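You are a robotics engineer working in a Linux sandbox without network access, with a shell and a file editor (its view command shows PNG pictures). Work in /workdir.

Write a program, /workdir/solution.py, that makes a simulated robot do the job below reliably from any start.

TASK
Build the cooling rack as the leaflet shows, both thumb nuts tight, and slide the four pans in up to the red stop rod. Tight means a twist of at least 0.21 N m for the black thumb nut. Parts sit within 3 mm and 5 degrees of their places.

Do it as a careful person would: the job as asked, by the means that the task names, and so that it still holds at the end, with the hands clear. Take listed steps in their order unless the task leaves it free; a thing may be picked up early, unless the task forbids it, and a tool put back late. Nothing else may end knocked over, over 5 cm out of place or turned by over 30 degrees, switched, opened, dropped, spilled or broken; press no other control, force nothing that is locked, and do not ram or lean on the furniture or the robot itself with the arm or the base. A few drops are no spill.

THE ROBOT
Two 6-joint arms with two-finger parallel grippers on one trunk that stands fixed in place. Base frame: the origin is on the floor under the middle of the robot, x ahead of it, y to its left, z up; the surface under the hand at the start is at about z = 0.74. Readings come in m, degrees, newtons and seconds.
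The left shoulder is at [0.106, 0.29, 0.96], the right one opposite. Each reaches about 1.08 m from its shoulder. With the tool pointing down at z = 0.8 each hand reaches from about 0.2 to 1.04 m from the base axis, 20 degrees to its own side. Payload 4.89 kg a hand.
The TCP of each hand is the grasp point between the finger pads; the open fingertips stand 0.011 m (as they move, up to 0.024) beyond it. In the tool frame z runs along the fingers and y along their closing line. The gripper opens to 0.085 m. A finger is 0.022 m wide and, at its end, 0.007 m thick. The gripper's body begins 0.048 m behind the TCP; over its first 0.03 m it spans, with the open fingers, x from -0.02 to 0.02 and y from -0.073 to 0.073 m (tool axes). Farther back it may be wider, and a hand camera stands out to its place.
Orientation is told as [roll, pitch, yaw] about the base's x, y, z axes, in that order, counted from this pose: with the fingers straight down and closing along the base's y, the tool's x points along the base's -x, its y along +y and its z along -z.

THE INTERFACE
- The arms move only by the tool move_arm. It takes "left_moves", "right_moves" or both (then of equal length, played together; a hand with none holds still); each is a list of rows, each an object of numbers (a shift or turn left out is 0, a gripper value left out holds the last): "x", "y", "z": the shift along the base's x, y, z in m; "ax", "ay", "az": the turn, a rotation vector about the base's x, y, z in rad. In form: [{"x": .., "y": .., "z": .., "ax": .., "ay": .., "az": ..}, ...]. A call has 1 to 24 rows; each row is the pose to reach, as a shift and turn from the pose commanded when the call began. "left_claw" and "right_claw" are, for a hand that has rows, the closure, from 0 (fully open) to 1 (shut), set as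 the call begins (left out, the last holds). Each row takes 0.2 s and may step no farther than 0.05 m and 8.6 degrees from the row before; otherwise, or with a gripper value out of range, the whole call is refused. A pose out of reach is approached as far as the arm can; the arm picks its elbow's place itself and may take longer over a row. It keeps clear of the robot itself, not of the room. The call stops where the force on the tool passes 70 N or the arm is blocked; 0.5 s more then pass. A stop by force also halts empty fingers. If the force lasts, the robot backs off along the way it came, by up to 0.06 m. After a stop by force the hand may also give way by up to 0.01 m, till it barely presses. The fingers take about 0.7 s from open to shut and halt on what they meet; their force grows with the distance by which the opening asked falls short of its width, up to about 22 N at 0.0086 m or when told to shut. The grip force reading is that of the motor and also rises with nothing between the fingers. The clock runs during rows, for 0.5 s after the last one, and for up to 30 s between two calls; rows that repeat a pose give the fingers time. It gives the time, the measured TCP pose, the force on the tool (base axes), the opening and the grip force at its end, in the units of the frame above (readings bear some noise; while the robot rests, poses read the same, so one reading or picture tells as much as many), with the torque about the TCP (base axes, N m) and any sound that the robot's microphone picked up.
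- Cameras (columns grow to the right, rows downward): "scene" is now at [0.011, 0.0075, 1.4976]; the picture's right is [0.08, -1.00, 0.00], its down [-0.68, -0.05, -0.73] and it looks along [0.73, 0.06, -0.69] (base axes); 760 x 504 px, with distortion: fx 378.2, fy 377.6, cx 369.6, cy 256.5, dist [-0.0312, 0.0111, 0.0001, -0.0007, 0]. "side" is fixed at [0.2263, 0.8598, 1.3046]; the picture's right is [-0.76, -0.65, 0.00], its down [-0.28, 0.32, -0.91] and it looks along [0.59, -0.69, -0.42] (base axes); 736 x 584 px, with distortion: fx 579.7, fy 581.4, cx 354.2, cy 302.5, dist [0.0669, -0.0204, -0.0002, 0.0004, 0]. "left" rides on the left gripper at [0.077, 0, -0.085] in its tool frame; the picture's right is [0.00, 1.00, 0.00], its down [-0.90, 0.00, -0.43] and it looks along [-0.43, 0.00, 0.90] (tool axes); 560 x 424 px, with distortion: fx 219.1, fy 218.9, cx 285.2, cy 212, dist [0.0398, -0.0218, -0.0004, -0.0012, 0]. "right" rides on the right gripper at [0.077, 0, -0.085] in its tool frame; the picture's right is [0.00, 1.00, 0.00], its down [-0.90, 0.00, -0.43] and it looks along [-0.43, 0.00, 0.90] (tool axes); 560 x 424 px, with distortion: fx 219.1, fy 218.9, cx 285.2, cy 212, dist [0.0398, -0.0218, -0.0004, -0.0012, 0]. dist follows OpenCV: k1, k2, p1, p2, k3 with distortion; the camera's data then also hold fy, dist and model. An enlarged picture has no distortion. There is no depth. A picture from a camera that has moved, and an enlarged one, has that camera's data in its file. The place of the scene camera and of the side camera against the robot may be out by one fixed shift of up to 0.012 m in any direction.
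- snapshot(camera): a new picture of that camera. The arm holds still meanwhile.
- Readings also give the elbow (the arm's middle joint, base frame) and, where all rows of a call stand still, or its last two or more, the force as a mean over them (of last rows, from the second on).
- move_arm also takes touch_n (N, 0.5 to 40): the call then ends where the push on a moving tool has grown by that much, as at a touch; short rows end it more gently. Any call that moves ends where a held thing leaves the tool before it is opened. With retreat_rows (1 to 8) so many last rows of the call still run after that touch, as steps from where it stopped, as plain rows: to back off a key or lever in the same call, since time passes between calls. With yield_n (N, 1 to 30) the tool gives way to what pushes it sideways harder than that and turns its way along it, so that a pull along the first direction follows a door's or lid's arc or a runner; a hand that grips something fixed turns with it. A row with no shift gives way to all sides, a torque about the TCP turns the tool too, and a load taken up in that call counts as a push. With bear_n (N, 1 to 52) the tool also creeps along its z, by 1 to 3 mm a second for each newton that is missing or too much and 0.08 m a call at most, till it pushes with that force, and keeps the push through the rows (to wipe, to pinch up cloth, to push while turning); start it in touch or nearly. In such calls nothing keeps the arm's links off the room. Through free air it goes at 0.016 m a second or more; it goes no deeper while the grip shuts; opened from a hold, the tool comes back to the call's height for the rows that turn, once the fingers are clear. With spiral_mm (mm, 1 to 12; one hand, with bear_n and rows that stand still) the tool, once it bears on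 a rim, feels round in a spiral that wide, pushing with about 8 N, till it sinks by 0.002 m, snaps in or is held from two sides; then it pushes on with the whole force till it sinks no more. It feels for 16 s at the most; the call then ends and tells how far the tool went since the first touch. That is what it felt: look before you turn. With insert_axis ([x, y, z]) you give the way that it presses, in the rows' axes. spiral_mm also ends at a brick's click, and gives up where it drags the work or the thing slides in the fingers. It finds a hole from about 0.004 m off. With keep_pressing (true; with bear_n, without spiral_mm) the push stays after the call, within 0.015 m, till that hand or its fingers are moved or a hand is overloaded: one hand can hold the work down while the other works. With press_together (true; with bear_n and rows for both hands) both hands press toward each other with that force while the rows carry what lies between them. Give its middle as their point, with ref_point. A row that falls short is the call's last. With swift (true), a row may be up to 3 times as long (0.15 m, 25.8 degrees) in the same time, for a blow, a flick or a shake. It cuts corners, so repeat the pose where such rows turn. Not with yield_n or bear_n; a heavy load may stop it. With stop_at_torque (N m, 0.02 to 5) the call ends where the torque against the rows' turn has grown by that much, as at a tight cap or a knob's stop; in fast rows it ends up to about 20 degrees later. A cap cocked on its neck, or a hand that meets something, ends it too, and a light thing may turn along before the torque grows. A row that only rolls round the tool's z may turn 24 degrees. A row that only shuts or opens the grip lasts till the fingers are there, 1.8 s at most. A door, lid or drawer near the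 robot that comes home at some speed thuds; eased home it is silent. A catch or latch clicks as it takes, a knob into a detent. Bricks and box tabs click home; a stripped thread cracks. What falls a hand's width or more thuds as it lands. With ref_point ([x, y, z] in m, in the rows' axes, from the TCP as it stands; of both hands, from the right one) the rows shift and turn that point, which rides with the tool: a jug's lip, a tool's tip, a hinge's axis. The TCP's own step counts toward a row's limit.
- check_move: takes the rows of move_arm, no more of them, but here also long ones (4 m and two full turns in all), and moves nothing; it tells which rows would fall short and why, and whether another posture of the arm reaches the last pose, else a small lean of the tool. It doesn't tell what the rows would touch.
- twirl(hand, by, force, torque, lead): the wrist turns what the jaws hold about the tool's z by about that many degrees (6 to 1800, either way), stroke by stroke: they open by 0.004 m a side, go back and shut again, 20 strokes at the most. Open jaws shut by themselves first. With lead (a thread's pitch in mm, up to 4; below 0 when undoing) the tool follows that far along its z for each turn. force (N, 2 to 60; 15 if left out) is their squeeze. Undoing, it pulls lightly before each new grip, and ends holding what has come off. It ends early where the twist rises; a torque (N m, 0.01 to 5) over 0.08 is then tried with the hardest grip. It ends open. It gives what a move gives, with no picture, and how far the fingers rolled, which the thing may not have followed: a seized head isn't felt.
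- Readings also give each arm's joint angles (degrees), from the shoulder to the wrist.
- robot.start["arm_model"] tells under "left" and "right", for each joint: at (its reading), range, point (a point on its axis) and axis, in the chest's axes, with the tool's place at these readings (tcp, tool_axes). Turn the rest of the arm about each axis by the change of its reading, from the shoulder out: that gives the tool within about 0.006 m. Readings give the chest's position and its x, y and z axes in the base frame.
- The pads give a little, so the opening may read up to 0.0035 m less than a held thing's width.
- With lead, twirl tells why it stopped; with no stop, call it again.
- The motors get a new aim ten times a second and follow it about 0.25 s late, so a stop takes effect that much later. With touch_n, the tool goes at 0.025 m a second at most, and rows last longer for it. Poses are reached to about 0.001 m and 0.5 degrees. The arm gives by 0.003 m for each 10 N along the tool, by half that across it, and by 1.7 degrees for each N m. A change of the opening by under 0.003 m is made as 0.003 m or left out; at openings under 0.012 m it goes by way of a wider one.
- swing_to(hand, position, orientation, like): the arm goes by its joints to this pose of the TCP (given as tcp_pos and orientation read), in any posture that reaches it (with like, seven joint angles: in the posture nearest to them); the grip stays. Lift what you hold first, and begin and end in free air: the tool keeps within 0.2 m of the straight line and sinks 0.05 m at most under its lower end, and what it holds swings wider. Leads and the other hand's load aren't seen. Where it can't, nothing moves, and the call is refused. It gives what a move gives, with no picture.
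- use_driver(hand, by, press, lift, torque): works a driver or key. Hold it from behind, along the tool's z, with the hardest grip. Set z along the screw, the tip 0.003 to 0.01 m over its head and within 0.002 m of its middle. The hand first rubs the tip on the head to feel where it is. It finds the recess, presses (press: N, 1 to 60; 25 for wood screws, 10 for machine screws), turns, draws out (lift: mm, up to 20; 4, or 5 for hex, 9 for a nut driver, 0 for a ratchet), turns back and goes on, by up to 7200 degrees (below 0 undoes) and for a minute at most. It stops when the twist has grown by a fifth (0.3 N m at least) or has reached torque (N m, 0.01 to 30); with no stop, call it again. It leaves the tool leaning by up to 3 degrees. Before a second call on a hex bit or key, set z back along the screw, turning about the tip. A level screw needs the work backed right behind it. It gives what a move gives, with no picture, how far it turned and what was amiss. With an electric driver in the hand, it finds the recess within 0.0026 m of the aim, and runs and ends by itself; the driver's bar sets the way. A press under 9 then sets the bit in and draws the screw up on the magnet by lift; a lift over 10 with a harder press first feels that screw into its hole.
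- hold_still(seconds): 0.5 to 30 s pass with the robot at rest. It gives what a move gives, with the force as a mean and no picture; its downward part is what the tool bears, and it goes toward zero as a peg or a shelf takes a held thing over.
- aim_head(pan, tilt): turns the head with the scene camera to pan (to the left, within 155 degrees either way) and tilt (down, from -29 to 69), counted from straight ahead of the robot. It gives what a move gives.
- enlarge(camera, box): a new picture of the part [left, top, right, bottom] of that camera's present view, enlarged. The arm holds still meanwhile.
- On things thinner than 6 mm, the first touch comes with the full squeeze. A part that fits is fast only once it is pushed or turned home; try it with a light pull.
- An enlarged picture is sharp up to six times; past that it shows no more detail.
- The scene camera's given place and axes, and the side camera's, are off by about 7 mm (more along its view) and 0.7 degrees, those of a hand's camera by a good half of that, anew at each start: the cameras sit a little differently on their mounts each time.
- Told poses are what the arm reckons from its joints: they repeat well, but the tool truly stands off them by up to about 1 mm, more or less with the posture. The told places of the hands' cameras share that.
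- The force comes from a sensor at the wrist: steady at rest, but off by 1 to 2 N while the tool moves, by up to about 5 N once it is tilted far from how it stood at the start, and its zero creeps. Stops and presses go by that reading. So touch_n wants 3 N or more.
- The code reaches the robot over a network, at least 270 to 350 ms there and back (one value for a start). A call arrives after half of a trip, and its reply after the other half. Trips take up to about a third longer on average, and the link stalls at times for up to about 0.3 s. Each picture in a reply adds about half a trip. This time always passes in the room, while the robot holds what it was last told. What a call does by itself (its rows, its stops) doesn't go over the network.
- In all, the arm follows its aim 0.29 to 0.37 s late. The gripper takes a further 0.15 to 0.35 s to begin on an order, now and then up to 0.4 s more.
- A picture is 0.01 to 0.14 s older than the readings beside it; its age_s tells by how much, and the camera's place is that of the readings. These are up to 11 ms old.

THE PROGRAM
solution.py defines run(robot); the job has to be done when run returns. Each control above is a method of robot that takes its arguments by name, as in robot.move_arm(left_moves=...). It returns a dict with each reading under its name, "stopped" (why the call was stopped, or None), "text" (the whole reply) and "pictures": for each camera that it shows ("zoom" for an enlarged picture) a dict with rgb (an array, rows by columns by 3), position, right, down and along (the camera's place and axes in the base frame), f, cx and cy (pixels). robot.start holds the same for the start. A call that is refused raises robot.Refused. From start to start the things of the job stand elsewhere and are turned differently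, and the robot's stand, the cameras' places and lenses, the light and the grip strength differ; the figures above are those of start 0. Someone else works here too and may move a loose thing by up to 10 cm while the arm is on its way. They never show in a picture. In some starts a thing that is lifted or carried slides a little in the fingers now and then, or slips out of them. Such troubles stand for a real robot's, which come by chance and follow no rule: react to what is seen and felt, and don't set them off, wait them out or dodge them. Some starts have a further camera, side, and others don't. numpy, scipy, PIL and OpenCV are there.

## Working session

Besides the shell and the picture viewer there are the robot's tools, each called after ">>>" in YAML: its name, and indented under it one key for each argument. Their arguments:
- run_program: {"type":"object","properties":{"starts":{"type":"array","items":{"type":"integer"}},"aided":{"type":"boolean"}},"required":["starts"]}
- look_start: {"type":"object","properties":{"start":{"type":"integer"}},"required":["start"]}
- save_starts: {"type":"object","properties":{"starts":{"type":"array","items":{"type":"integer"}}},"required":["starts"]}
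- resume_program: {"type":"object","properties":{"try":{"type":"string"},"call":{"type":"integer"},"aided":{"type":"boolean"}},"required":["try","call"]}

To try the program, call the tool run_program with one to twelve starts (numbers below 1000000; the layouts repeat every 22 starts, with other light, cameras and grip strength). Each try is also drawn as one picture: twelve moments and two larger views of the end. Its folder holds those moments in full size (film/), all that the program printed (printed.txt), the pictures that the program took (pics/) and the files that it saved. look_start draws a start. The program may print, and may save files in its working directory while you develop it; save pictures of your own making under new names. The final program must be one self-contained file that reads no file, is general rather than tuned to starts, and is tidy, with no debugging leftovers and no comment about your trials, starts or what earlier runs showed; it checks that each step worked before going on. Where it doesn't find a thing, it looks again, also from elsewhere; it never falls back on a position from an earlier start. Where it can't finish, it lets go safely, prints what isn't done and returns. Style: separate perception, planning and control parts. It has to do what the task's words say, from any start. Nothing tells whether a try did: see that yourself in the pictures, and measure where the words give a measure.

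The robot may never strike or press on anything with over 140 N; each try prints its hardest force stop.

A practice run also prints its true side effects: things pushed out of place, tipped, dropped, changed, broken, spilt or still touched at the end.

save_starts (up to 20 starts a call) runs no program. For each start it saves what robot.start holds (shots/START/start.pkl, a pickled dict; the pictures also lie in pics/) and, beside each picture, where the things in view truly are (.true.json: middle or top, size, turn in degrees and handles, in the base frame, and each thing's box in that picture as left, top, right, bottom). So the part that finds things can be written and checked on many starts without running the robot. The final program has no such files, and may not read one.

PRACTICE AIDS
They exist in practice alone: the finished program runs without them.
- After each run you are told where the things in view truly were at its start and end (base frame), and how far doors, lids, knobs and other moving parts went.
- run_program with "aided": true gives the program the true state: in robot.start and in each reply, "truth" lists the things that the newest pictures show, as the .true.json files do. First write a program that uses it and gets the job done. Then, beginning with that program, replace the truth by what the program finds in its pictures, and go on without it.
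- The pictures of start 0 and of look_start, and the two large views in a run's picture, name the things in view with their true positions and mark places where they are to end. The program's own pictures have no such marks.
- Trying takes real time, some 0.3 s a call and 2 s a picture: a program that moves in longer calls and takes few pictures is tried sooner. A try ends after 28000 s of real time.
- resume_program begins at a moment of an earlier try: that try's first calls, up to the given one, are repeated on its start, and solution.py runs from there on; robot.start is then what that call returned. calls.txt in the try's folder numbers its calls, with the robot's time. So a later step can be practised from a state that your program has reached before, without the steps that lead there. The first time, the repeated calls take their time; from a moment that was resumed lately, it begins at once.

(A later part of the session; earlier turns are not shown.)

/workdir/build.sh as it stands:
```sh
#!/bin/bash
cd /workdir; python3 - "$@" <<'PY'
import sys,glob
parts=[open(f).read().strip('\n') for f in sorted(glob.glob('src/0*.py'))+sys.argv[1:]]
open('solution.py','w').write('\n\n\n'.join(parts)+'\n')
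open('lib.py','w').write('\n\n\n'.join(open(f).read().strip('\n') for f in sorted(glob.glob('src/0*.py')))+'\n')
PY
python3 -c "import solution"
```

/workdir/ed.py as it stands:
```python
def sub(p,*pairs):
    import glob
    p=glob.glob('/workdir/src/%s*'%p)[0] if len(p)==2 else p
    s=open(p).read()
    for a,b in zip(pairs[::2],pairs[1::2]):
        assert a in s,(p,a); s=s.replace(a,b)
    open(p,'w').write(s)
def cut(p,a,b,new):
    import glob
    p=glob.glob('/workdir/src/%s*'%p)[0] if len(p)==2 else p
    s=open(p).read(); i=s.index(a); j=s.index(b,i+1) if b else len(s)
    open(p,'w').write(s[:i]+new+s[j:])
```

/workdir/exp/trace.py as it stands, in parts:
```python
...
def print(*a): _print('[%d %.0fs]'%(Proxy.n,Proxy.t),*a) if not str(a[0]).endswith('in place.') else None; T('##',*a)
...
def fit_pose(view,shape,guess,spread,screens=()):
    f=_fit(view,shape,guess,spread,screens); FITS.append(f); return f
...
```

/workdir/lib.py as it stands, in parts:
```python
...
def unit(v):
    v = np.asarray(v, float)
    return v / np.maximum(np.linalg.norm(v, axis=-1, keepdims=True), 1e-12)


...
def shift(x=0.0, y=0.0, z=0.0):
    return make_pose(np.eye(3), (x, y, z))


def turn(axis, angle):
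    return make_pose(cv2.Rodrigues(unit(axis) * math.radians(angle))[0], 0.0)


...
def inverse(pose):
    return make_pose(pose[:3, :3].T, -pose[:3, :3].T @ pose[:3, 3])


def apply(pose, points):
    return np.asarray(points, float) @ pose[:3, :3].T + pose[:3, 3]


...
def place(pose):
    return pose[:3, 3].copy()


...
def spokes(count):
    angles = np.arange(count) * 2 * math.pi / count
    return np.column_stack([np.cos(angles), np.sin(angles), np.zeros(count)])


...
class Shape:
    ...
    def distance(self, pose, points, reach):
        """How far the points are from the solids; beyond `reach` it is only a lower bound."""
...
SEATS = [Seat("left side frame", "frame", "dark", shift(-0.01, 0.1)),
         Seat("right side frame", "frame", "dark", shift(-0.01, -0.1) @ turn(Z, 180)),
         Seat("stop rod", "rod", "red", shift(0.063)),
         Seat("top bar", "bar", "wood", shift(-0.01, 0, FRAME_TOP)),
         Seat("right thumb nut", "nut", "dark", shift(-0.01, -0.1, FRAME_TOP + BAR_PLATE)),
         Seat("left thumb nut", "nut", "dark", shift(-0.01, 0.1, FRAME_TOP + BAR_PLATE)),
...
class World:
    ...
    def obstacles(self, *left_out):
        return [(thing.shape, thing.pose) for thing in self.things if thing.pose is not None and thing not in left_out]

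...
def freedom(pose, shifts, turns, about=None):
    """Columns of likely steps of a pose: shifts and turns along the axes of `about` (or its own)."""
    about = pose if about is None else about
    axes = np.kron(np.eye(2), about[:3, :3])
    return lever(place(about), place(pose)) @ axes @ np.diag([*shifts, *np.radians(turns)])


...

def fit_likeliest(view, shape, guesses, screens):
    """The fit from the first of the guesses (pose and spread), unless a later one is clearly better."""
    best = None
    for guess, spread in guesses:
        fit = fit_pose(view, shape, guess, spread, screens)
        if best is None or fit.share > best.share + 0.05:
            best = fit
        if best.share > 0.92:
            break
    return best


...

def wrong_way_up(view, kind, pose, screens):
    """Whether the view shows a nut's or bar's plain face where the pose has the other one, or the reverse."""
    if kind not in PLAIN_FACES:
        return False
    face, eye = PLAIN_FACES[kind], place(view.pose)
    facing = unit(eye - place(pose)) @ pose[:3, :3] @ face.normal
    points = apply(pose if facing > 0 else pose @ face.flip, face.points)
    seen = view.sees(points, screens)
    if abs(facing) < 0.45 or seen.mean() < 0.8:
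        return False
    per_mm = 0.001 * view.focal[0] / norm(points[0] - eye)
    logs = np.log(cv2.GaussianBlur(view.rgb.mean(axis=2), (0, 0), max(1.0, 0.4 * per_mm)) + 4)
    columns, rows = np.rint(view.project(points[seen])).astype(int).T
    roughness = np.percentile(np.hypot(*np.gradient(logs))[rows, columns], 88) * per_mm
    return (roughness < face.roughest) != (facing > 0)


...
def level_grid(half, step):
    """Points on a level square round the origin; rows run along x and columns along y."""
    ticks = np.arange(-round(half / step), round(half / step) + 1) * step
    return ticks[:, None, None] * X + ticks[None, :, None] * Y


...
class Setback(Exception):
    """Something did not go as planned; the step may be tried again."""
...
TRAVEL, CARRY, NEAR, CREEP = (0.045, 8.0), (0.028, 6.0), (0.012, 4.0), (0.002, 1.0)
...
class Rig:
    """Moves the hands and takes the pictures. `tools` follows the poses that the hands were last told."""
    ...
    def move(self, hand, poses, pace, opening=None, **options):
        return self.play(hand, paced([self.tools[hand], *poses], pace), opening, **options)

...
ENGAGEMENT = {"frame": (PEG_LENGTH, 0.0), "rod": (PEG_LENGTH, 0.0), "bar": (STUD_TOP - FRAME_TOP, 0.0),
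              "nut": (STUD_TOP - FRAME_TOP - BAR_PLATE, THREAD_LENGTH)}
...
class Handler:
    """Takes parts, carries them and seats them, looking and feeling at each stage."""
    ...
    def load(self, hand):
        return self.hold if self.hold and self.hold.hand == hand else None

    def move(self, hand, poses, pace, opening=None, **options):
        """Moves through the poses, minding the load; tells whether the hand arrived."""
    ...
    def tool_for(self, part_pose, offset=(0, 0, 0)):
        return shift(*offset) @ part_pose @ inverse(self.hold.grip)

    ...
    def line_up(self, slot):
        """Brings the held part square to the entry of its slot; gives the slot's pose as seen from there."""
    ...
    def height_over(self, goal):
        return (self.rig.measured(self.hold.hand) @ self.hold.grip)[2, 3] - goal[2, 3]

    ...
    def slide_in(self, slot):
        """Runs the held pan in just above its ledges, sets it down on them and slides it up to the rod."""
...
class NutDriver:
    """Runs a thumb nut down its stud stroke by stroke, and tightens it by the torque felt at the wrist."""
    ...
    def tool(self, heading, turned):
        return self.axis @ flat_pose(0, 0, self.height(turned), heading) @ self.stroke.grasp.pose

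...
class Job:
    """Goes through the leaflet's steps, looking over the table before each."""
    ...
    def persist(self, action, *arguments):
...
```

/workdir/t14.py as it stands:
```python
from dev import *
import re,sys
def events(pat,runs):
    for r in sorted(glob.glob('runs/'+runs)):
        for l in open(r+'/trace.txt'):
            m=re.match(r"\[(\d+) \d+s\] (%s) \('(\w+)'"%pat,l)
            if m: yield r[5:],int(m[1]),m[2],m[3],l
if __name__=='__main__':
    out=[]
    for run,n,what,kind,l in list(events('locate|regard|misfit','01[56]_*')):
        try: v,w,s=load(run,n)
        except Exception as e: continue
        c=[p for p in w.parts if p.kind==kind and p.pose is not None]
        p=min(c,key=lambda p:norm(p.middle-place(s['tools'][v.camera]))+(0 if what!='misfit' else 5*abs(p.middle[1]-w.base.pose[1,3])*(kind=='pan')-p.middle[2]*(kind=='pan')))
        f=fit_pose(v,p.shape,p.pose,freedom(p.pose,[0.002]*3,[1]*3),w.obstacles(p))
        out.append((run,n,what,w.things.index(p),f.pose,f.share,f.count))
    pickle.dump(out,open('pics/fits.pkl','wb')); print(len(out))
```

```bash
cd /workdir && cat src/07*.py
```

```text
# ======================================================================================
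# Control, part 2: handling one part
# ======================================================================================

PARKED = {hand: tool_pose((0.40, 0.76 * SIDE[hand], 1.0)) for hand in HANDS}
HALFWAY = {hand: tool_pose((0.68, 0.3 * SIDE[hand], 1.03), lean=15) for hand in HANDS}
# How high above its seat a part first meets its holes or studs, and how high it comes to rest on them.
ENGAGEMENT = {"frame": (PEG_LENGTH, 0.0), "rod": (PEG_LENGTH, 0.0), "bar": (STUD_TOP - FRAME_TOP, 0.0),
              "nut": (STUD_TOP - FRAME_TOP - BAR_PLATE, THREAD_LENGTH)}
SEATED = (0.003, 3.0)


class Handler:
    """Takes parts, carries them and seats them, looking and feeling at each stage."""

    def __init__(self, world, rig, planner):
        self.world, self.rig, self.planner = world, rig, planner
        self.hold = None

    # ---- moving ----

    def load(self, hand):
        return self.hold if self.hold and self.hold.hand == hand else None

    def move(self, hand, poses, pace, opening=None, **options):
        """Moves through the poses, minding the load; tells whether the hand arrived."""
        arrived = self.rig.move(hand, poses, pace, opening, **options)
        if self.hold:
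            holder, part, grip, grasp = self.hold[:4]
            part.pose = self.rig.tools[holder] @ grip if holder == hand else part.pose
            if self.rig.width(holder) < 0.45 * grasp.width:
                try:
                    self.let_go(holder, grasp.opening)
                finally:
                    self.world.lose(part, *self.landings(part))
                raise Setback(f"the {part.kind} slipped out of the fingers")
        return arrived

    def landings(self, part):
        """Where a part that has slipped may have come down in the rack or in the holder."""
        world = self.world
        places = [world.base.pose @ seat.pose for seat in SEATS if seat.kind == part.kind]
        places += [world.holder.pose @ slot for slot in HOLDER_SLOTS.get(part.kind, [])]
        falls = [part.pose[2, 3] - pose[2, 3] - THREAD_LENGTH * (part.kind == "nut")
                 for pose in places if gap(pose, part.pose)[0] < 0.09]
        return [shift(z=-fall) @ part.pose for fall in sorted(falls) if fall > -0.005][:1]

    def travel(self, hand, goal, opening=None):
        hold, start = self.load(hand), self.rig.tools[hand]
        find = partial(self.planner.route, hand, opening=max(self.rig.width(hand), opening or 0), hold=hold)
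        routes = [find(start, goal)]
        if routes[0] is None:
            routes = [find(start, HALFWAY[hand]), find(HALFWAY[hand], goal)]
        if any(route is None for route in routes):
            raise Setback(f"the {hand} hand has no clear way")
        if not self.move(hand, np.concatenate(routes)[1:], CARRY if hold else TRAVEL, opening):
            raise Setback(f"the {hand} hand was stopped on its way")

    def can_travel(self, hand, goal):
        return self.planner.route(hand, self.rig.tools[hand], goal, self.rig.width(hand)) is not None and (
            self.planner.clearance(hand, goal[None], self.rig.width(hand))[0] > 2 * self.planner.MARGIN)

    def park(self, hand):
        if not close(self.rig.tools[hand], PARKED[hand], 0.02, 10):
            self.travel(hand, PARKED[hand])

    def let_go(self, hand, opening, distance=STAND_OFF):
        if self.load(hand):
            self.hold.part.carrier = self.hold = None
        self.rig.grip(hand, opening)
        self.move(hand, [backed(self.rig.tools[hand], distance)], NEAR)

    # ---- looking ----

    def locate(self, hand, part, guess):
        """Where a part that is not in this hand stands, by the hand's camera; None if it is not near the guess."""
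        view = self.rig.look(hand, extent(part.shape, guess))
        about = shift(*apply(guess, part.shape.middle))
        doubts = [((0.003, 0.003, 0.0007), (0.3, 0.3, 1.5)), ((0.005, 0.005, 0.003), (2, 2, 4)), ((0.005, 0.005, 0.004), (7, 7, 7))]
        screens = self.world.obstacles(part)
        for pose in [guess, guess @ RESTS["nut"][1][0]] if part.kind == "nut" else [guess]:
            fit = fit_likeliest(view, part.shape, [(pose, freedom(pose, *doubt, about)) for doubt in doubts], screens)
            if fit.share >= CLOSE_SHARE and not (part.kind == "nut" and wrong_way_up(view, "nut", fit.pose, screens)):
                return fit.pose
        return None

    def regard(self, *other_poses):
        """Measures how the part sits in the fingers; gives the view, which also shows the part's other poses.

        One picture tells distance poorly. So the first, taken before the part has moved, serves as the yardstick.
        """
        hand, part, grip, _, _, bias = self.hold
        view = self.rig.look(hand, extent(part.shape, part.pose, *other_poses), 0.025)
        tool = self.rig.tool_in(view)
        fit = fit_in_hand(view, part.shape, tool, grip if bias is None else shift(*bias) @ grip, self.world.obstacles(part))
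        if fit.share < GOOD_SHARE:
            raise Setback(f"the {part.kind} is not seen in the fingers as it should be")
        seen = inverse(tool) @ fit.pose
        if bias is None:
            middle = part.shape.points.mean(axis=0)
            ray = unit(apply(seen, middle) - CAMERA_PLACE)
            bias = ray * np.clip(ray @ (apply(seen, middle) - apply(grip, middle)), -0.004, 0.004)
        self.hold = self.hold._replace(grip=shift(*-bias) @ seen, bias=bias)
        part.pose = tool @ self.hold.grip
        return view

    def rack_in(self, view):
        """The rack's pose as this very view shows it, so that the camera's own error cancels."""
        world, shape = self.world, Shape().include(self.world.base.shape, np.eye(4))
        frames = [part for part in world.riders(world.base) if part.kind == "frame"]
        for frame in frames:
            shape.include(frame.shape, frame.slot)
        spread = freedom(world.base.pose, (0.0008, 0.0008, 0.0004), (0.12, 0.12, 0.2))
        fit = fit_pose(view, shape, world.base.pose, spread, world.obstacles(world.base, *frames))
        if fit.share < 0.4 and fit.count >= 100:
            raise Setback("the rack is no longer where it was seen")
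        return fit.pose if fit.share >= 0.5 and fit.count >= 30 else world.base.pose

    def inspections(self, hand, part, pose):
        """Views of a part in the rack: from where the hand is, if that will do, and then from farther off."""
        if part.kind != "pan":
            yield self.rig.look(hand, extent(part.shape, pose), 0.03)
        for heading, lean in ((10, 50), (35, 55), (25, 35), (-15, 60)):
            lookout = look_pose(apply(pose, part.shape.middle), 0.28, -SIDE[hand] * heading, lean, 0)
            if self.can_travel(hand, lookout):
                self.travel(hand, lookout)
                yield self.rig.look(hand, extent(part.shape, pose), 0.03)

    def misfit(self, hand, part, slot):
        """The step from a part's slot in the rack to where it is seen."""
        guess, sightings = self.world.base.pose @ slot, []
        guesses = [(guess, freedom(guess, [shifts] * 3, [turns] * 3)) for shifts, turns in ((0.0007, 0.4), (0.003, 1.5))]
        for view in self.inspections(hand, part, guess):
            sightings.append((fit_likeliest(view, part.shape, guesses, self.world.obstacles(part)), view))
            if sightings[-1][0].share >= CLOSE_SHARE:
                break
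        fit, view = max(sightings, key=lambda sighting: sighting[0].share, default=(Fit(guess, 0, 0), None))
        if fit.share < (GOOD_SHARE + CLOSE_SHARE) / 2:
            self.world.lose(part, guess)
            raise Setback(f"the {part.kind} is not seen in its place")
        part.pose, miss = fit.pose, difference(self.rack_in(view) @ slot, fit.pose)
        if part.kind in ("pan", "nut") and abs(miss[2]) < 0.0025:
            # These lie flat on what bears them, so a small miss in height is mostly one of the distance seen.
            ray = part.middle - place(view.pose)
            miss[:3] -= 0.6 * miss[2] * ray / ray[2]
        return miss

    # ---- taking and passing on ----

    def take(self, part, stance):
        """Closes a hand on a part that rests somewhere or is in the other hand; gives the new hold."""
        hand, grasp = stance.hand, stance.grasp
        self.planner.failed_grips.append(stance_tool(stance, part.pose))
        for _ in range(3):
            expected = part.pose
            self.travel(hand, backed(stance_tool(stance, expected)), grasp.opening)
            seen = self.locate(hand, part, expected)
            part.pose = expected if seen is None else seen
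            if seen is None and part.carrier is None:
                self.world.lose(part, expected)
            if seen is None or not close(seen, expected, 0.03, 25):
                raise Setback(f"the {part.kind} no longer lies as it was seen")
            if close(seen, expected, 0.005, 4):
                break
        tool = stance_tool(stance, part.pose)
        if not self.move(hand, [backed(tool, 0.04), tool], NEAR, touch_n=6):
            nearly = gap(self.rig.tools[hand], tool)[0] < 0.003
            self.move(hand, [backed(self.rig.tools[hand], 0.002 if nearly else STAND_OFF)], NEAR)
            if not nearly:
                raise Setback(f"the fingers met something on their way to the {part.kind}")
        if abs(self.rig.grip(hand, 0) - grasp.width) > min(0.005, 0.55 * grasp.width):
            self.let_go(hand, grasp.opening)
            raise Setback(f"the fingers did not close on the {part.kind}")
        self.planner.failed_grips.pop()
        return Hold(hand, part, inverse(self.rig.tools[hand]) @ part.pose @ stance.twin, grasp, part.pose)

    def pick_up(self, part, stance):
        self.hold, part.carrier = self.take(part, stance), IN_HAND
        self.regard()
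        way_out, tool = stance.station.entry, self.rig.tools[stance.hand]
        self.move(stance.hand, [shift(z=way_out[2] / 2) @ tool, shift(*way_out) @ tool], (0.006, 2))

    def tool_for(self, part_pose, offset=(0, 0, 0)):
        return shift(*offset) @ part_pose @ inverse(self.hold.grip)

    def set_down(self, pose):
        hand, part, _, grasp = self.hold[:4]
        with contextlib.suppress(Setback):
            self.regard()
        self.move(hand, [self.tool_for(pose, 0.02 * Z)], NEAR, touch_n=6)
        self.move(hand, [self.tool_for(pose, -0.001 * Z)], CREEP, touch_n=4)
        if part.kind in HOLDER_SLOTS and self.height_over(pose) > 0.01:
            self.move(hand, [self.tool_for(pose, LIFT)], NEAR)
            raise Setback(f"the {part.kind} does not come to rest")
        self.let_go(hand, grasp.opening)
        part.pose = pose

    def put_back(self):
        """Leaves the held part where it was taken, or else on a free spot of the table."""
        hand = self.hold.hand
        self.park(OTHER[hand])
        for pose in self.planner.resting_places(self.hold)[:8]:
            above = self.tool_for(pose, LIFT)
            if self.planner.route(hand, self.rig.tools[hand], above, self.rig.width(hand), self.hold) is not None:
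                self.travel(hand, above)
                return self.set_down(pose)
        raise Setback(f"no place was found to leave the {self.hold.part.kind}")

    def put_down_here(self):
        """Lowers the held part till something bears it."""
        hand, part, _, grasp = self.hold[:4]
        height = apply(part.pose, part.shape.skin)[:, 2].min() - self.world.table_z
        self.move(hand, [shift(z=-height) @ self.rig.tools[hand]], NEAR, touch_n=5)
        self.let_go(hand, grasp.opening)

    def hand_over(self, taker):
        self.regard()
        giver, self.hold = self.hold, self.take(self.hold.part, taker)._replace(origin=self.hold.origin)
        try:
            self.regard()
        finally:
            self.let_go(giver.hand, giver.grasp.opening)

    def bring(self, part, seat):
        """Takes a part, by as many legs as it needs, to the entry of its seat; gives its slot in the rack."""
        for _ in range(8):
            plan = self.planner.next_leg(part, self.world.base.pose @ seat.pose, self.hold)
            if plan is None:
                raise Setback(f"no way was found to bring the {part.kind} to its place")
            pick, put, taker = plan[1]
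            self.park(OTHER[put.hand])
            if pick:
                self.pick_up(part, pick)
            self.travel(put.hand, self.tool_for(put.station.pose @ put.twin, put.station.entry))
            if put.station.kind == "seat":
                return seat.pose @ put.twin
            if put.station.kind == "table":
                self.set_down(put.station.pose @ put.twin)
            else:
                self.hand_over(taker._replace(twin=inverse(put.twin) @ taker.twin))
        raise Setback(f"the {part.kind} got no nearer to its place")

    # ---- seating ----

    def line_up(self, slot):
        """Brings the held part square to the entry of its slot; gives the slot's pose as seen from there."""
        hand, entry = self.hold.hand, ENTRIES[self.hold.part.kind]
        for _ in range(4):
            goal = self.rack_in(self.regard(self.world.base.pose @ slot)) @ slot
            if close(self.rig.tools[hand], self.tool_for(goal, entry), 0.004, 2):
                break
            self.travel(hand, self.tool_for(goal, entry))
        return goal

    def height_over(self, goal):
        return (self.rig.measured(self.hold.hand) @ self.hold.grip)[2, 3] - goal[2, 3]

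    def lower_in(self, slot):
        """Lowers the held part into its holes or onto its studs, trying a little aside where it stands on their rims."""
        hand, part = self.hold.hand, self.hold.part
        meets, rests = ENGAGEMENT[part.kind]
        for aside in [0 * X, 0 * X, *(0.0008 * spokes(4)), *(0.0016 * spokes(6))]:
            goal = shift(*aside) @ self.line_up(slot)
            bottom = self.tool_for(goal, (rests - 0.003) * Z)
            self.move(hand, [self.tool_for(goal, (meets + 0.004) * Z)], NEAR, touch_n=6)
            self.move(hand, [bottom], (0.0015, 1), touch_n=4)
            for lowest, highest, push in ((rests + 0.0015, meets - 0.0003, 12), (-1, meets - 0.005, 8),
                                          (rests + 0.002, meets - 0.005, 20)):
                if lowest < self.height_over(goal) < highest and (part.kind != "nut" or lowest > 0):
                    self.move(hand, [shift(z=-0.003) @ bottom], CREEP, touch_n=push)
            if self.height_over(goal) < rests + 0.002:
                return
            self.move(hand, [shift(z=0.012) @ self.rig.tools[hand]], NEAR)
        raise Setback(f"the {part.kind} does not go in")

    def slide_in(self, slot):
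        """Runs the held pan in just above its ledges, sets it down on them and slides it up to the rod."""
        hand = self.hold.hand
        for _ in range(4):
            goal = self.line_up(slot)
            entry = self.tool_for(goal @ shift(*ENTRIES["pan"] @ slot[:3, :3]))
            way = [self.tool_for(goal @ shift(*np.array(offset) @ slot[:3, :3]))
                   for offset in ((-0.14, 0, PAN_FLOAT), (-0.03, 0, PAN_FLOAT), (-0.012, 0, 0.001), (0, 0, 0.0003))]
            if self.move(hand, way[:3], NEAR, touch_n=5):
                self.move(hand, way[3:], CREEP, touch_n=5)
            if gap(self.rig.tools[hand], way[3])[0] < 0.014:
                return
            self.move(hand, [shift(z=entry[2, 3] - self.rig.tools[hand][2, 3]) @ self.rig.tools[hand], entry], NEAR)
        raise Setback("the pan does not go in")

    def nudge(self, hand, part, grasp, miss):
        """Takes a pan in the rack by its wall again and shifts it by what it is off."""
        tool = part.pose @ grasp.pose
        self.travel(hand, backed(tool), grasp.opening)
        if self.move(hand, [tool], NEAR, touch_n=6):
            self.rig.grip(hand, 0)
            goal = nudged(part.pose, -miss * (1, 1, 0, 0, 0, 1)) @ grasp.pose
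            self.move(hand, [shift(-0.006, 0, 0.002) @ goal, goal], CREEP, touch_n=6)
        self.let_go(hand, grasp.opening)

    def install(self, part, seat):
        """Puts a part into the rack and sees that it sits right; a nut is left at the top of its thread."""
        slot = self.bring(part, seat)
        hand, grasp = self.hold.hand, self.hold.grasp
        if part.kind == "pan":
            self.slide_in(slot)
        else:
            self.lower_in(slot)
            slot = slot @ shift(z=ENGAGEMENT[part.kind][1])
        self.let_go(hand, grasp.opening)
        miss = self.misfit(hand, part, slot)
        for _ in range(3 if part.kind == "pan" else 0):
            if np.all(np.abs(miss[:2]) < (0.0009, 0.0015)) or norm(miss[:3]) > 0.02:
                break
            self.nudge(hand, part, grasp, miss)
            miss = self.misfit(hand, part, slot)
        if not close(np.eye(4), nudged(np.eye(4), miss), *SEATED):
            raise Setback(f"the {part.kind} sits {1000 * norm(miss[:3]):.1f} mm off its place")
        part.carrier, part.slot = self.world.base, slot


class NutDriver:
    """Runs a thumb nut down its stud stroke by stroke, and tightens it by the torque felt at the wrist."""

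    AIMED_TWIST, SURE_TWIST = 0.34, 0.27
    BRISK_TURNING = 1500
    STAND_OFF = 0.035

    def __init__(self, handler, nut, seat):
        self.handler, self.rig, self.nut, self.seat = handler, handler.rig, nut, seat
        self.turned = 360 * (THREAD_LENGTH - nut.slot[2, 3] + seat.pose[2, 3]) / THREAD_PITCH
        self.stroke, self.axis, self.heading = None, None, 0.0

    def height(self, turned):
        return max(0.0, THREAD_LENGTH - THREAD_PITCH * turned / 360)

    def tool(self, heading, turned):
        return self.axis @ flat_pose(0, 0, self.height(turned), heading) @ self.stroke.grasp.pose

    def reach_for_nut(self):
        handler, world = self.handler, self.handler.world
        self.axis = world.base.pose @ self.seat.pose
        self.stroke = handler.planner.stroke(self.nut, self.axis)
        if self.stroke is None:
            raise Setback("no hand can turn the nut")
        hand, grasp, first, last = self.stroke
        handler.park(OTHER[hand])
        self.heading = (first + last) / 2
        handler.travel(hand, backed(self.tool(self.heading, self.turned), self.STAND_OFF), grasp.opening)
        guesses = [self.axis @ shift(z=height) for height in (self.height(self.turned), THREAD_LENGTH, 0)]
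        view = self.rig.look(hand, extent(self.nut.shape, *guesses), 0.03)
        spread = freedom(self.axis, (0.001, 0.001, 0.002), (1, 1, 1))
        fit = fit_likeliest(view, self.nut.shape, [(guess, spread) for guess in guesses], world.obstacles(self.nut))
        if fit.share < GOOD_SHARE:
            world.lose(self.nut, guesses[0])
            raise Setback("the nut is not on its stud")
        self.axis = shift(*place(handler.rack_in(view) @ self.seat.pose) - place(self.axis)) @ self.axis
        if not handler.move(hand, [self.tool(self.heading, self.turned)], NEAR, touch_n=6):
            handler.let_go(hand, grasp.opening, self.STAND_OFF)
            raise Setback("the fingers met something on their way to the nut")

    def turn_back(self):
        """Opens and turns back to the start of the stroke."""
        hand, grasp, first, _ = self.stroke
        self.rig.grip(hand, grasp.opening)
        headings = np.linspace(self.heading, first, 2 + int(abs(first - self.heading) / (16 if grasp.cost else 23)))
        self.rig.play(hand, [self.tool(heading, self.turned) for heading in headings[1:]], swift=True)
        self.heading = first

    def clamp(self):
        if abs(self.rig.grip(self.stroke.hand, 0) - self.stroke.grasp.width) > 0.005:
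            raise Setback("the fingers did not close on the nut")

    def turn_on(self, last, step, **options):
        """Turns the nut clockwise to the last heading; tells whether it got there."""
        hand, grasp = self.stroke[:2]
        headings = np.linspace(self.heading, last, 1 + math.ceil((self.heading - last) / step))[1:]
        arrived = self.rig.play(hand, [self.tool(heading, self.turned + self.heading - heading) for heading in headings],
                                **options)
        reached = yaw_of(inverse(self.axis) @ self.rig.tools[hand] @ inverse(grasp.pose))
        turned = self.heading - last if arrived else (self.heading - reached + 20) % 360 - 20
        self.heading, self.turned = self.heading - turned, self.turned + turned
        self.nut.slot = self.seat.pose @ shift(z=self.height(self.turned))
        return arrived

    def run_down(self):
        """Turns till the nut resists."""
        limit = self.turned + 1.6 * 360 * THREAD_LENGTH / THREAD_PITCH
        while self.turned < limit:
            self.turn_back()
            self.clamp()
            brisk = self.stroke.grasp.cost == 0 and self.turned + self.heading - self.stroke.last <= self.BRISK_TURNING
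            if not self.turn_on(self.stroke.last, 20 if brisk else 8, swift=bool(brisk), stop_at_torque=0.13):
                return
        raise Setback("the nut turns without getting tight")

    def idle_twist(self):
        """The torque that the open hand reads."""
        hand, grasp = self.stroke[:2]
        readings = []
        for _ in range(3):
            self.rig.grip(hand, grasp.opening)
            readings.append(self.rig.twist(hand, place(self.axis)))
        return float(np.mean(readings))

    def pull_tight(self):
        """Turns on in small steps till the torque is reached or the fingers slip; gives the most that was felt."""
        self.turn_back()
        idle, twists, most = self.idle_twist(), [0.0, 0.0], 0.0
        self.clamp()
        while self.heading - 3 > self.stroke.last and len(twists) < 26 and most < self.AIMED_TWIST:
            self.turn_on(self.heading - 3, 3)
            twists.append(self.rig.twist(self.stroke.hand, place(self.axis)) - idle)
            most = max(most, np.mean(twists[-2:]))
            if np.mean(twists[-2:]) < max(most - 0.12, 0.06 if len(twists) > 8 else -1):
                break
        return float(most - max(0.0, self.idle_twist() - idle))

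    def tighten(self):
        self.reach_for_nut()
        hand, grasp = self.stroke[:2]
        twist = 0.0
        try:
            for _ in range(8):
                self.run_down()
                twist = self.pull_tight()
                if twist >= self.SURE_TWIST:
                    break
        finally:
            self.handler.let_go(hand, grasp.opening, self.STAND_OFF)
        miss = self.handler.misfit(hand, self.nut, self.seat.pose)
        if twist < self.SURE_TWIST or norm(miss[:3]) > SEATED[0]:
            raise Setback(f"the nut took {twist:.2f} N m and sits {1000 * norm(miss[:3]):.1f} mm off its place")
        self.nut.slot = self.seat.pose
        return twist
```

```bash
cd /workdir && cat src/08*.py; cat exp/trace.py exp/inject.py; cat t19.py
```

```text
# ======================================================================================
# The job
# ======================================================================================

class Job:
    """Goes through the leaflet's steps, looking over the table before each."""

    TRIES = 8
    # Heading (toward the robot's middle), lean and roll of the views by which a hand's camera is calibrated.
    CALIBRATION_VIEWS = [(55, 40, 50), (30, 25, 0), (0, 45, 0), (30, 50, -90), (30, 25, -90), (30, 30, -170),
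                         (15, 35, -130), (15, 35, -45), (15, 30, 45)]

    def __init__(self, robot):
        self.world, self.rig = World(), Rig(robot)
        self.planner = Planner(self.world, {hand: Arm(hand, robot.start) for hand in HANDS}, self.rig.tools)
        self.handler = Handler(self.world, self.rig, self.planner)
        self.earlier_views, self.chosen, self.done = (), {}, []

    # ---- getting to know the table ----

    def clear_view(self):
        """Draws both hands aside, high over whatever stands on the table."""
        for hand in HANDS:
            poses = [self.rig.tools[hand].copy(), PARKED[hand].copy(), PARKED[hand]]
            poses[0][2, 3] = poses[1][2, 3] = max(poses[0][2, 3], TABLE_HEIGHT + 0.31)
            self.rig.move(hand, poses, TRAVEL, 0.03)

    def find_table(self):
        for pan, tilt in ((0, 42), (-20, 42), (20, 42), (0, 55)):
            outline = table_outline(self.rig.glance("scene"), self.world.table_z)
            if outline is not None:
                self.world.table_outline = outline
                return
            self.rig.call("aim_head", pan=pan, tilt=tilt)
        raise Setback("the table is not in view")

    def scene_views(self):
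        """The two overlapping halves of the table, enlarged."""
        (front, right), (back, left) = self.world.table_outline.min(axis=0), self.world.table_outline.max(axis=0)
        z, overlap = self.world.table_z, 0.62 * (left - right)
        return [self.rig.look("scene", [(x, y, height) for x, height in ((front, z), (back - 0.08, z + 0.27)) for y in ys])
                for ys in ((left - overlap, left), (right, right + overlap))]

    def other_views(self):
        """Views of the table from elsewhere, by the hands."""
        middle = self.world.table_outline.mean(axis=0)
        for hand in HANDS:
            for ahead, aside, lean in ((-0.1, 0.0, 50), (-0.2, 0.35, 25), (0.0, 0.3, 35), (-0.15, 0.05, 25),
                                       (0.08, 0.05, 35), (0.1, 0.4, 45)):
                target = (middle[0] + ahead, middle[1] + SIDE[hand] * aside, self.world.table_z)
                lookout = look_pose(target, 0.5, bearing(target - self.planner.arms[hand].root), lean, 0)
                if self.handler.can_travel(hand, lookout):
                    self.handler.travel(hand, lookout)
                    yield self.rig.look(hand, [target], 0.3)
            self.handler.park(hand)

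    def survey(self, enough, rough=False):
        """Looks over the table, and goes on looking from elsewhere while not `enough` is known."""
        def zoom(camera):
            return None if rough else partial(self.rig.look, camera, margin=0.03)

        for hand in HANDS:
            if not self.handler.load(hand):
                self.handler.park(hand)
        survey = Survey(self.world, self.scene_views(), rough, self.earlier_views, zoom("scene"))
        survey.update()
        for view in () if enough() or self.handler.hold else self.other_views():
            Survey(self.world, [view], rough, zoom=zoom(view.camera)).seek_missing()
            if enough():
                break
        return survey

    def calibrate_scene(self, survey, landmarks):
        world = self.world
        self.rig.mounts["scene"], poses, _ = best_mount(list(landmarks.values()), 0.012, 0.8)
        for thing in world.things:
            world.put(thing, None)
        for thing, pose in zip(landmarks, poses):
            world.put(thing, pose)
        world.table_outline = table_outline(self.rig.lenses["scene"], world.table_z)
        Survey(world, survey.views).seek_missing()

    def calibrate_hand(self, hand):
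        """Finds how the hand's camera sits on its mount, from several views of the base; gives the base's pose."""
        base, sightings = self.world.base, []
        guess, spread = base.pose, freedom(base.pose, (0.02, 0.02, 0.005), (0.3, 0.3, 2))
        pose, miss = guess, np.inf
        for heading, lean, roll in self.CALIBRATION_VIEWS:
            lookout = look_pose(place(guess), 0.3, -SIDE[hand] * heading, lean, -SIDE[hand] * roll)
            if len(sightings) < 6 and self.handler.can_travel(hand, lookout):
                self.handler.travel(hand, lookout)
                view = self.rig.look(hand, extent(base.shape, pose), 0.025)
                doubt = freedom(pose, [0.01 / (1 + len(sightings))] * 3, (0.6, 0.6, 1))
                fit = fit_pose(view, base.shape, pose, doubt, self.world.obstacles(base))
                if fit.share > 0.75:
                    sightings.append((view.told, inverse(view.pose) @ fit.pose))
                    self.rig.mounts[hand], (pose,), miss = best_mount([Landmark(base.shape, guess, spread, sightings)], 0.006, 0.5)
        self.handler.park(hand)
        if len(sightings) < 4 or miss > 0.0008:
            raise Setback(f"the views of the base by the {hand} hand do not agree")
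        return pose

    def prepare(self):
        world = self.world
        self.find_table()
        survey = self.survey(lambda: world.base.seen and world.holder.seen, rough=True)
        if not (world.base.seen and world.holder.seen):
            raise Setback("the base and the holder with the frames are not both found")
        landmarks = {thing: survey.landmark(thing) for thing in world.things
                     if thing.pose is not None and thing.kind in ("base", "pan", "bar", "holder")}
        self.calibrate_scene(survey, landmarks)
        left, right = (self.calibrate_hand(hand) for hand in HANDS)
        middle = nudged(left, difference(left, right) / 2)
        pose = flat_pose(*place(middle), yaw_of(middle))
        rise, world.table_z = pose[2, 3] - BASE_HEIGHT - world.table_z, pose[2, 3] - BASE_HEIGHT
        landmarks = {thing: landmark._replace(guess=shift(z=rise) @ landmark.guess) for thing, landmark in landmarks.items()}
        landmarks[world.base] = landmarks[world.base]._replace(guess=pose, spread=np.zeros((6, 6)))
        self.calibrate_scene(survey, landmarks)

    # ---- building ----

    def choose_part(self, seat, parts):
        """The part that was begun with if it can still be got at, or else the handiest."""
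        def trouble(part):
            goal = self.world.base.pose @ seat.pose
            plan = self.planner.next_leg(part, goal) if len(parts) > 1 else None
            return (3 * gap(part.pose, goal)[0] + plan[0]) * (part is not self.chosen.get(seat.name)) if plan else np.inf

        return min(parts, key=trouble)

    def install(self, seat):
        world, handler = self.world, self.handler

        def found():
            return [part for part in world.spare_parts(seat) if part.seen]

        if handler.hold and handler.hold.part.kind not in HOLDER_SLOTS:
            with contextlib.suppress(Setback):
                handler.put_back()
        survey = self.survey(lambda: found() and all(thing.pose is not None for thing in world.parts))
        if not found():
            raise Setback(f"the {seat.name} is not found")
        if seat.name not in self.chosen:
            self.earlier_views = survey.views
        self.chosen[seat.name] = handler.hold.part if handler.hold else self.choose_part(seat, found())
        handler.install(self.chosen[seat.name], seat)

    def fill(self, seat):
        if seat.name not in self.chosen or self.chosen[seat.name].carrier is not self.world.base:
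            self.install(seat)
        if seat.kind == "nut":
            twist = NutDriver(self.handler, self.chosen[seat.name], seat).tighten()
            print(f"The {seat.name} is tight at {twist:.2f} N m.")
        else:
            print(f"The {seat.name} is in place.")

    def persist(self, action, *arguments):
        for tries_left in reversed(range(self.TRIES)):
            try:
                return action(*arguments)
            except Setback as setback:
                if not tries_left:
                    raise
                print(f"Trying again: {setback}.")

    def build(self):
        for seat in SEATS[len(self.done):]:
            self.persist(self.fill, seat)
            self.done.append(seat.name)

    def stand_clear(self):
        for release in (self.handler.put_back, self.handler.put_down_here):
            with contextlib.suppress(Setback):
                if self.handler.hold:
                    release()
        for hand in HANDS:
            with contextlib.suppress(Setback):
                self.handler.park(hand)

    def perform(self):
        try:
            self.clear_view()
            self.persist(self.prepare)
            self.build()
        except Setback as setback:
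            print(f"Giving up: {setback}.")
        finally:
            self.stand_clear()
        left = [seat.name for seat in SEATS if seat.name not in self.done]
        print("Not done: " + ", ".join(left) + "." if left else "The rack is built and the four pans are in.")


def run(robot):
    Job(robot).perform()
import pickle, time, os, sys, traceback
np.set_printoptions(suppress=True,precision=2,linewidth=220)
RESUME=None
def setup(robot): pass
_out=open('trace.txt','w',buffering=1); _print=print
def T(*a): _print('[%d %.0fs]'%(Proxy.n,Proxy.t),*a,file=_out)
def print(*a): _print('[%d %.0fs]'%(Proxy.n,Proxy.t),*a) if not str(a[0]).endswith('in place.') else None; T('##',*a)
def mm(d): return np.concatenate([d[:3]*1000,np.degrees(d[3:])]).round(1)
class Proxy:
    n=0; t=0; truth=None
    def __init__(s,r): s.r=r; s.start=r.start; s.Refused=r.Refused
    def __getattr__(s,name):
        def f(**k):
            Proxy.n+=1
            r=getattr(s.r,name)(**k); Proxy.t=r.get('t',Proxy.t)
            if name=='move_arm':
                h='left' if 'left_moves' in k else 'right'
                extra=[l[:110] for l in r['text'].split('\n') if not l.startswith(('t:','left_','right_','chest','head','left joints','right joints'))]
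                T(' mv',h[0],len(k[h+'_moves']),{a:b for a,b in k.items() if not a.startswith(h)} or '',r[h+'_tcp_pos'],r[h+'_orientation'],'F',r[h+'_force'],'M',r[h+'_moment'],'w',r[h+'_width'],r[h+'_finger_force'],*extra)
            else: Proxy.truth=r.get('truth')
            return r
        return f
_view=Rig.view
def view(s,camera,picture):
    v=_view(s,camera,picture); v.n=Proxy.n
    os.makedirs('v',exist_ok=True)
    pickle.dump(dict(camera=camera,picture={**picture,'rgb':cv2.imencode('.png',picture['rgb'])[1]},mounts=dict(s.mounts),widths={h:s.width(h) for h in HANDS},state=state(JOB),truth=Proxy.truth),open('v/%d.pkl'%Proxy.n,'wb'))
    return v
Rig.view=view
def state(j):
    w=j.world; h=j.handler.hold
    return dict(n=Proxy.n,z=w.table_z,outline=w.table_outline,things=[(t.pose,(t.carrier if t.carrier in (None,IN_HAND) else w.things.index(t.carrier)),t.slot) for t in w.things],mounts=dict(j.rig.mounts),brackets=dict(j.rig.brackets),tools=dict(j.rig.tools),done=list(j.done),
      hold=h and (h.hand,w.things.index(h.part),h.grip,tuple(h.grasp)))
def restore(j,s):
    w=j.world; Proxy.n=s['n']; w.table_z=s['z']; w.table_outline=s['outline']
    for t,(p,c,sl) in zip(w.things,s['things']): t.pose,t.carrier,t.slot,t.seen=p,(c if c in (None,IN_HAND) else w.things[c]),sl,p is not None
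    j.rig.mounts.update(s['mounts']); j.rig.brackets.update(s['brackets']); j.rig.tools.update(s['tools']); j.done=s['done']
    h=s['hold']; j.handler.hold=h and Hold(h[0],w.things[h[1]],h[2],Grasp(*h[3]))
_fit=fit_pose; FITS=[]
def fit_pose(view,shape,guess,spread,screens=()):
    f=_fit(view,shape,guess,spread,screens); FITS.append(f); return f
def wrapm(cls,name,before=None,after=None):
    g=getattr(cls,name)
    def f(s,*a,**k):
        n=len(FITS); b=before(s,*a) if before else None
        try: r=g(s,*a,**k)
        except Setback: T(name,'raised',['%.2f/%d'%x[1:] for x in FITS[n:][-9:]]); raise
        if after: T(name,after(s,r,b,*a),' '.join('%.2f/%d'%x[1:] for x in FITS[n:][-9:]))
        return r
    setattr(cls,name,f)
wrapm(Handler,'locate',None,lambda s,r,b,h,p,g:(p.kind,None if r is None else mm(difference(g,r))))
wrapm(Handler,'regard',lambda s,*a:s.hold.grip,lambda s,r,b,*a:(s.hold.part.kind,'toolframe',mm(difference(np.eye(4),s.hold.grip@inverse(b))),(s.hold.bias*1000).round(1),'%.2f'%max(f.share for f in FITS[-11:])))
wrapm(Handler,'rack_in',None,lambda s,r,b,*a:mm(difference(s.world.base.pose,r)))
wrapm(Handler,'misfit',None,lambda s,r,b,h,p,*a:(p.kind,mm(r)))
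wrapm(Job,'calibrate_hand',None,lambda s,r,b,h:(h,mm(difference(np.eye(4),r)),mm(difference(np.eye(4),s.rig.mounts[h]))))
wrapm(Job,'survey',None,lambda s,r,b,*a:' '.join(t.kind[:2]+('X' if t.pose is None else str((t.middle*1000).astype(int))) for t in s.world.things if not t.carrier))
wrapm(Planner,'next_leg',None,lambda s,r,b,*a:r and (round(r[0],1),r[1].put.hand,r[1].put.index,r[1].put.station.kind))
wrapm(NutDriver,'pull_tight',None,lambda s,r,b:(r,s.turned))
wrapm(Job,'install',lambda s,seat:(T('=====',seat.name),pickle.dump(state(s),open('v/s%d.pkl'%Proxy.n,'wb'))))
wrapm(Survey,'fit_fallen',None,lambda s,r,b,v,p,g,sg:(p.kind,len(g),(apply(r[1],p.shape.bounds.mean(axis=0))*1000).astype(int),'tilt %.0f merit %.2f'%(tilt_of(r[1]),r[0])))
def run(robot):
    global JOB
    t0=time.time(); p=Proxy(robot); os.makedirs('v',exist_ok=True)
    setup(robot)
    try:
        if RESUME:
            now=robot.start; p.start=pickle.load(open(os.path.dirname(RESUME)+'/start.pkl','rb')); JOB=Job(p); restore(JOB,pickle.load(open(RESUME,'rb')))
            JOB.rig.readings=p.hold_still(seconds=0.5); JOB.clear_view=JOB.prepare=lambda:None
        else: JOB=Job(p)
        pickle.dump(p.start,open('v/start.pkl','wb'))
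        JOB.perform()
    except Exception: _print(traceback.format_exc()[-1200:])
    _print('real %.0f cpu %.0f'%(time.time()-t0,time.process_time()))
# fault injection: opens the hand at a random moment of a carry
DROPS={'nut':4,'pan':3,'bar':1}
SKIP_TIGHTEN=True
def setup(robot):
    global RNG
    RNG=np.random.default_rng(int(np.sum(robot.start['pictures']['scene']['rgb'],dtype=np.int64)))
_play=Rig.play
def play(s,hand,rows,opening=None,**o):
    h=JOB.handler.load(hand)
    if h and len(rows)>4 and not o and DROPS.get(h.part.kind,0)>0 and RNG.random()<(0.3 if len(rows)<8 else 0.75):
        DROPS[h.part.kind]-=1; k=int(RNG.integers(2,len(rows)+1))
        _play(s,hand,rows[:k]); rest=rows[k:k+2] or [rows[k-1]]
        _play(s,hand,rest,h.grasp.width+0.012); _play(s,hand,[rest[-1]]*2,0)
        print('DROP',h.part.kind,(place(s.tools[hand]@h.grip)*1000).astype(int)); return False
    return _play(s,hand,rows,opening,**o)
Rig.play=play
if SKIP_TIGHTEN: NutDriver.tighten=lambda s:0.0
from t14 import *
t=time.time()
for run,n,what,kind,l in events('regard','017_*'):
    v,w,s=load(run,n); h=s['hold']; p=w.things[h[1]]
    old,bias=[np.array(eval(x)) for x in re.findall(r'array\((\[[^]]*\])',l)]; sh=float(re.search(r"'([01]\.\d\d)'",l)[1])
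    if sh>0.92 and norm(old)<2: continue
    f=fit_in_hand(v,p.shape,s['tools'][h[0]],shift(*bias/1000)@h[2],w.obstacles(p))
    new=mm(difference(np.eye(4),shift(*-bias/1000)@inverse(s['tools'][h[0]])@f.pose@inverse(h[2])))
    if norm(new-old)>1.3 or f.share<.72: print(run[9:],n,kind,old,new.round(1),'%.2f %.2f'%(sh,f.share))
print(time.time()-t)
```

```bash
cd /workdir && cat ed.py && cat > e1.py <<'EOF'
from ed import *
cut('03','def fit_likeliest(','def wrong_way_up(','''def fit_likeliest(view, shape, guesses, screens, lead=0.05):
    """The fit from the first of the guesses (pose and spread), unless a later one is better by the lead."""
    best, score = None, -np.inf
    for guess, spread in guesses:
        fit = fit_pose(view, shape, guess, spread, screens)
        if fit.share > score:
            best, score = fit, fit.share + (0.03 if best else lead)
        if best.share > 0.92:
            break
    return best


def fit_in_hand(view, shape, tool, grip, screens, carried):
    """Where a held shape is: as it was gripped or, once carried, also slid down and swung round between the pads."""
    pads = tool @ shift(z=0.012)
    down = unit(tool[2, 1] * tool[:3, 1] - Z)
    slips = itertools.product((0, -7, 7, -14, 14, -22, 22, -32, 32), (0, 0.005, 0.01, 0.016, 0.023, 0.03))
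    poses = [shift(*drop * down) @ pads @ turn(Y, swing) @ inverse(pads) @ tool @ grip for swing, drop in slips]
    pinched = apply(pads @ turn(X, 90), level_grid(0.009, 0.003).reshape(-1, 3))
    poses[1:] = [pose for pose in poses[1:] if carried and shape.distance(pose, pinched, np.inf).min() < 0.001]
    guesses = [(pose, freedom(pose, (0.0035, 0.0006, 0.0035), (0.6, 2.5, 0.6), pads)) for pose in poses]
    return fit_likeliest(view, shape, guesses, screens, lead=0.1)


''')
sub('07','''        fit = fit_in_hand(view, part.shape, tool, grip if bias is None else shift(*bias) @ grip, self.world.obstacles(part))
''','''        expected = grip if bias is None else shift(*bias) @ grip
        fit = fit_in_hand(view, part.shape, tool, expected, self.world.obstacles(part), carried=bias is not None)
''')
cut('07','    def lower_in(','    def slide_in(','''    def press_home(self, goal):
        """Lowers the held part, pushing harder only once it has begun to enter; tells whether it went home."""
        hand, (meets, rests) = self.hold.hand, ENGAGEMENT[self.hold.part.kind]
        self.move(hand, [self.tool_for(goal, (meets + 0.004) * Z)], NEAR, touch_n=6)
        self.move(hand, [self.tool_for(goal, (rests - 0.003) * Z)], (0.0015, 1), touch_n=4)
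        for push, entered, home in ((12, 0.0003, 0.0015 if rests else -np.inf), (20, 0.005, 0.002)):
            if rests + home < self.height_over(goal) < meets - entered:
                self.move(hand, [self.tool_for(goal, (rests - 0.006) * Z)], CREEP, touch_n=push)
        return self.height_over(goal) < rests + 0.002

    def lower_in(self, slot):
        """Sets the held part into its holes or onto its studs, trying a little aside where it stands on their rims."""
        hand = self.hold.hand
        for aside in [0 * X, 0 * X, *(0.0008 * spokes(4)), *(0.0016 * spokes(6))]:
            if self.press_home(shift(*aside) @ self.line_up(slot)):
                return
            self.move(hand, [shift(z=0.012) @ self.rig.tools[hand]], NEAR)
        raise Setback(f"the {self.hold.part.kind} does not go in")

''')
EOF
python e1.py && sed -i 's/w.obstacles(p))$/w.obstacles(p),True)/' t19.py && ./build.sh exp/trace.py && timeout 550 python t19.py
```

```text
def sub(p,*pairs):
    import glob
    p=glob.glob('/workdir/src/%s*'%p)[0] if len(p)==2 else p
    s=open(p).read()
    for a,b in zip(pairs[::2],pairs[1::2]):
        assert a in s,(p,a); s=s.replace(a,b)
    open(p,'w').write(s)
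def cut(p,a,b,new):
    import glob
    p=glob.glob('/workdir/src/%s*'%p)[0] if len(p)==2 else p
    s=open(p).read(); i=s.index(a); j=s.index(b,i+1) if b else len(s)
    open(p,'w').write(s[:i]+new+s[j:])
15 59 frame [-5.4 -0.  -7.1  0.2  0.3  0.2] [14.1 -0.  21.5  0.3 -0.1  0.1] 0.65 0.89
15 66 frame [-0.1 -0.1 -1.5  0.2  0.4  0. ] [18.6  0.  27.2  0.3 -0.  -0.1] 0.63 0.89
15 73 frame [-0.7  0.1 -0.2  0.3  1.3 -0.1] [18.5  0.  28.   0.4  0.6 -0.3] 0.64 0.90
15 80 frame [-1.7  0.1 -1.4  0.2  1.2 -0. ] [18.6 -0.2 26.3  0.2  0.5 -0.3] 0.63 0.87
15 87 frame [-5.6  0.1 -2.3  0.2  3.3  0.2] [17.9 -0.1 25.   0.1  0.8 -0.3] 0.63 0.87
15 228 nut [ 0.1 -0.1  0.1 -0.   0.1  0. ] [ 0.   0.2  0.1 -0.   0.1  0. ] 0.71 0.69
20 86 rod [-2.5 -0.2  6.6  0.2 11.2 -0.3] [12.1  0.1 10.3  0.4  4.9 -0.5] 0.77 0.98
8 143 nut [ 0.4  0.2  0.2  0.2 -0.2 -0. ] [ 2.9  0.4 -3.9 -0.   2.2  0. ] 0.90 0.82
264.57033681869507
```

```bash
cd /workdir && cat > e1.py <<'EOF'
from ed import *
cut('07','        for push, entered, home in','        return self.height_over(goal) < rests','''        home = self.tool_for(goal, (rests - 0.006) * Z)
        if self.height_over(goal) < meets - 0.0003:
            self.move(hand, [home], CREEP, touch_n=11)
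        if rests + 0.002 < self.height_over(goal) < meets - 0.005:
            self.move(hand, [home], CREEP, touch_n=20)
''')
EOF
python e1.py
cat > exp/inject.py <<'EOF'
# fault injection: opens the hand within a few seconds of a lift
DROPS={'frame':1}
CHANCE={'frame':0.55}
LAST_STEP=3
SKIP_TIGHTEN=True
def setup(robot):
    global RNG
    RNG=np.random.default_rng(int(np.sum(robot.start['pictures']['scene']['rgb'],dtype=np.int64)))
_play=Rig.play; _take=Handler.take; FUSE=[None]
def take(s,part,stance):
    FUSE[0]=None
    h=_take(s,part,stance)
    if DROPS.get(part.kind,0)>0 and RNG.random()<CHANCE.get(part.kind,0.5): FUSE[0]=int(RNG.integers(4,22))
    return h
Handler.take=take
def play(s,hand,rows,opening=None,**o):
    h=JOB.handler.load(hand)
    if h and not o and FUSE[0] is not None:
        k=FUSE[0]; FUSE[0]-=len(rows)
        if FUSE[0]<=0:
            FUSE[0]=None; DROPS[h.part.kind]-=1
            _play(s,hand,rows[:k]); rest=rows[k:k+2] or [rows[k-1]]
            _play(s,hand,rest,h.grasp.width+0.012); _play(s,hand,[rest[-1]]*2,0)
            print('DROP',h.part.kind,(place(s.tools[hand]@h.grip)*1000).astype(int)); return False
    return _play(s,hand,rows,opening,**o)
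Rig.play=play
if SKIP_TIGHTEN: NutDriver.tighten=lambda s:0.0
def build(s):
    for seat in SEATS[len(s.done):LAST_STEP]:
        s.persist(s.fill,seat); s.done.append(seat.name)
Job.build=build
EOF
./build.sh exp/trace.py exp/inject.py
```

```text
(no output)
```

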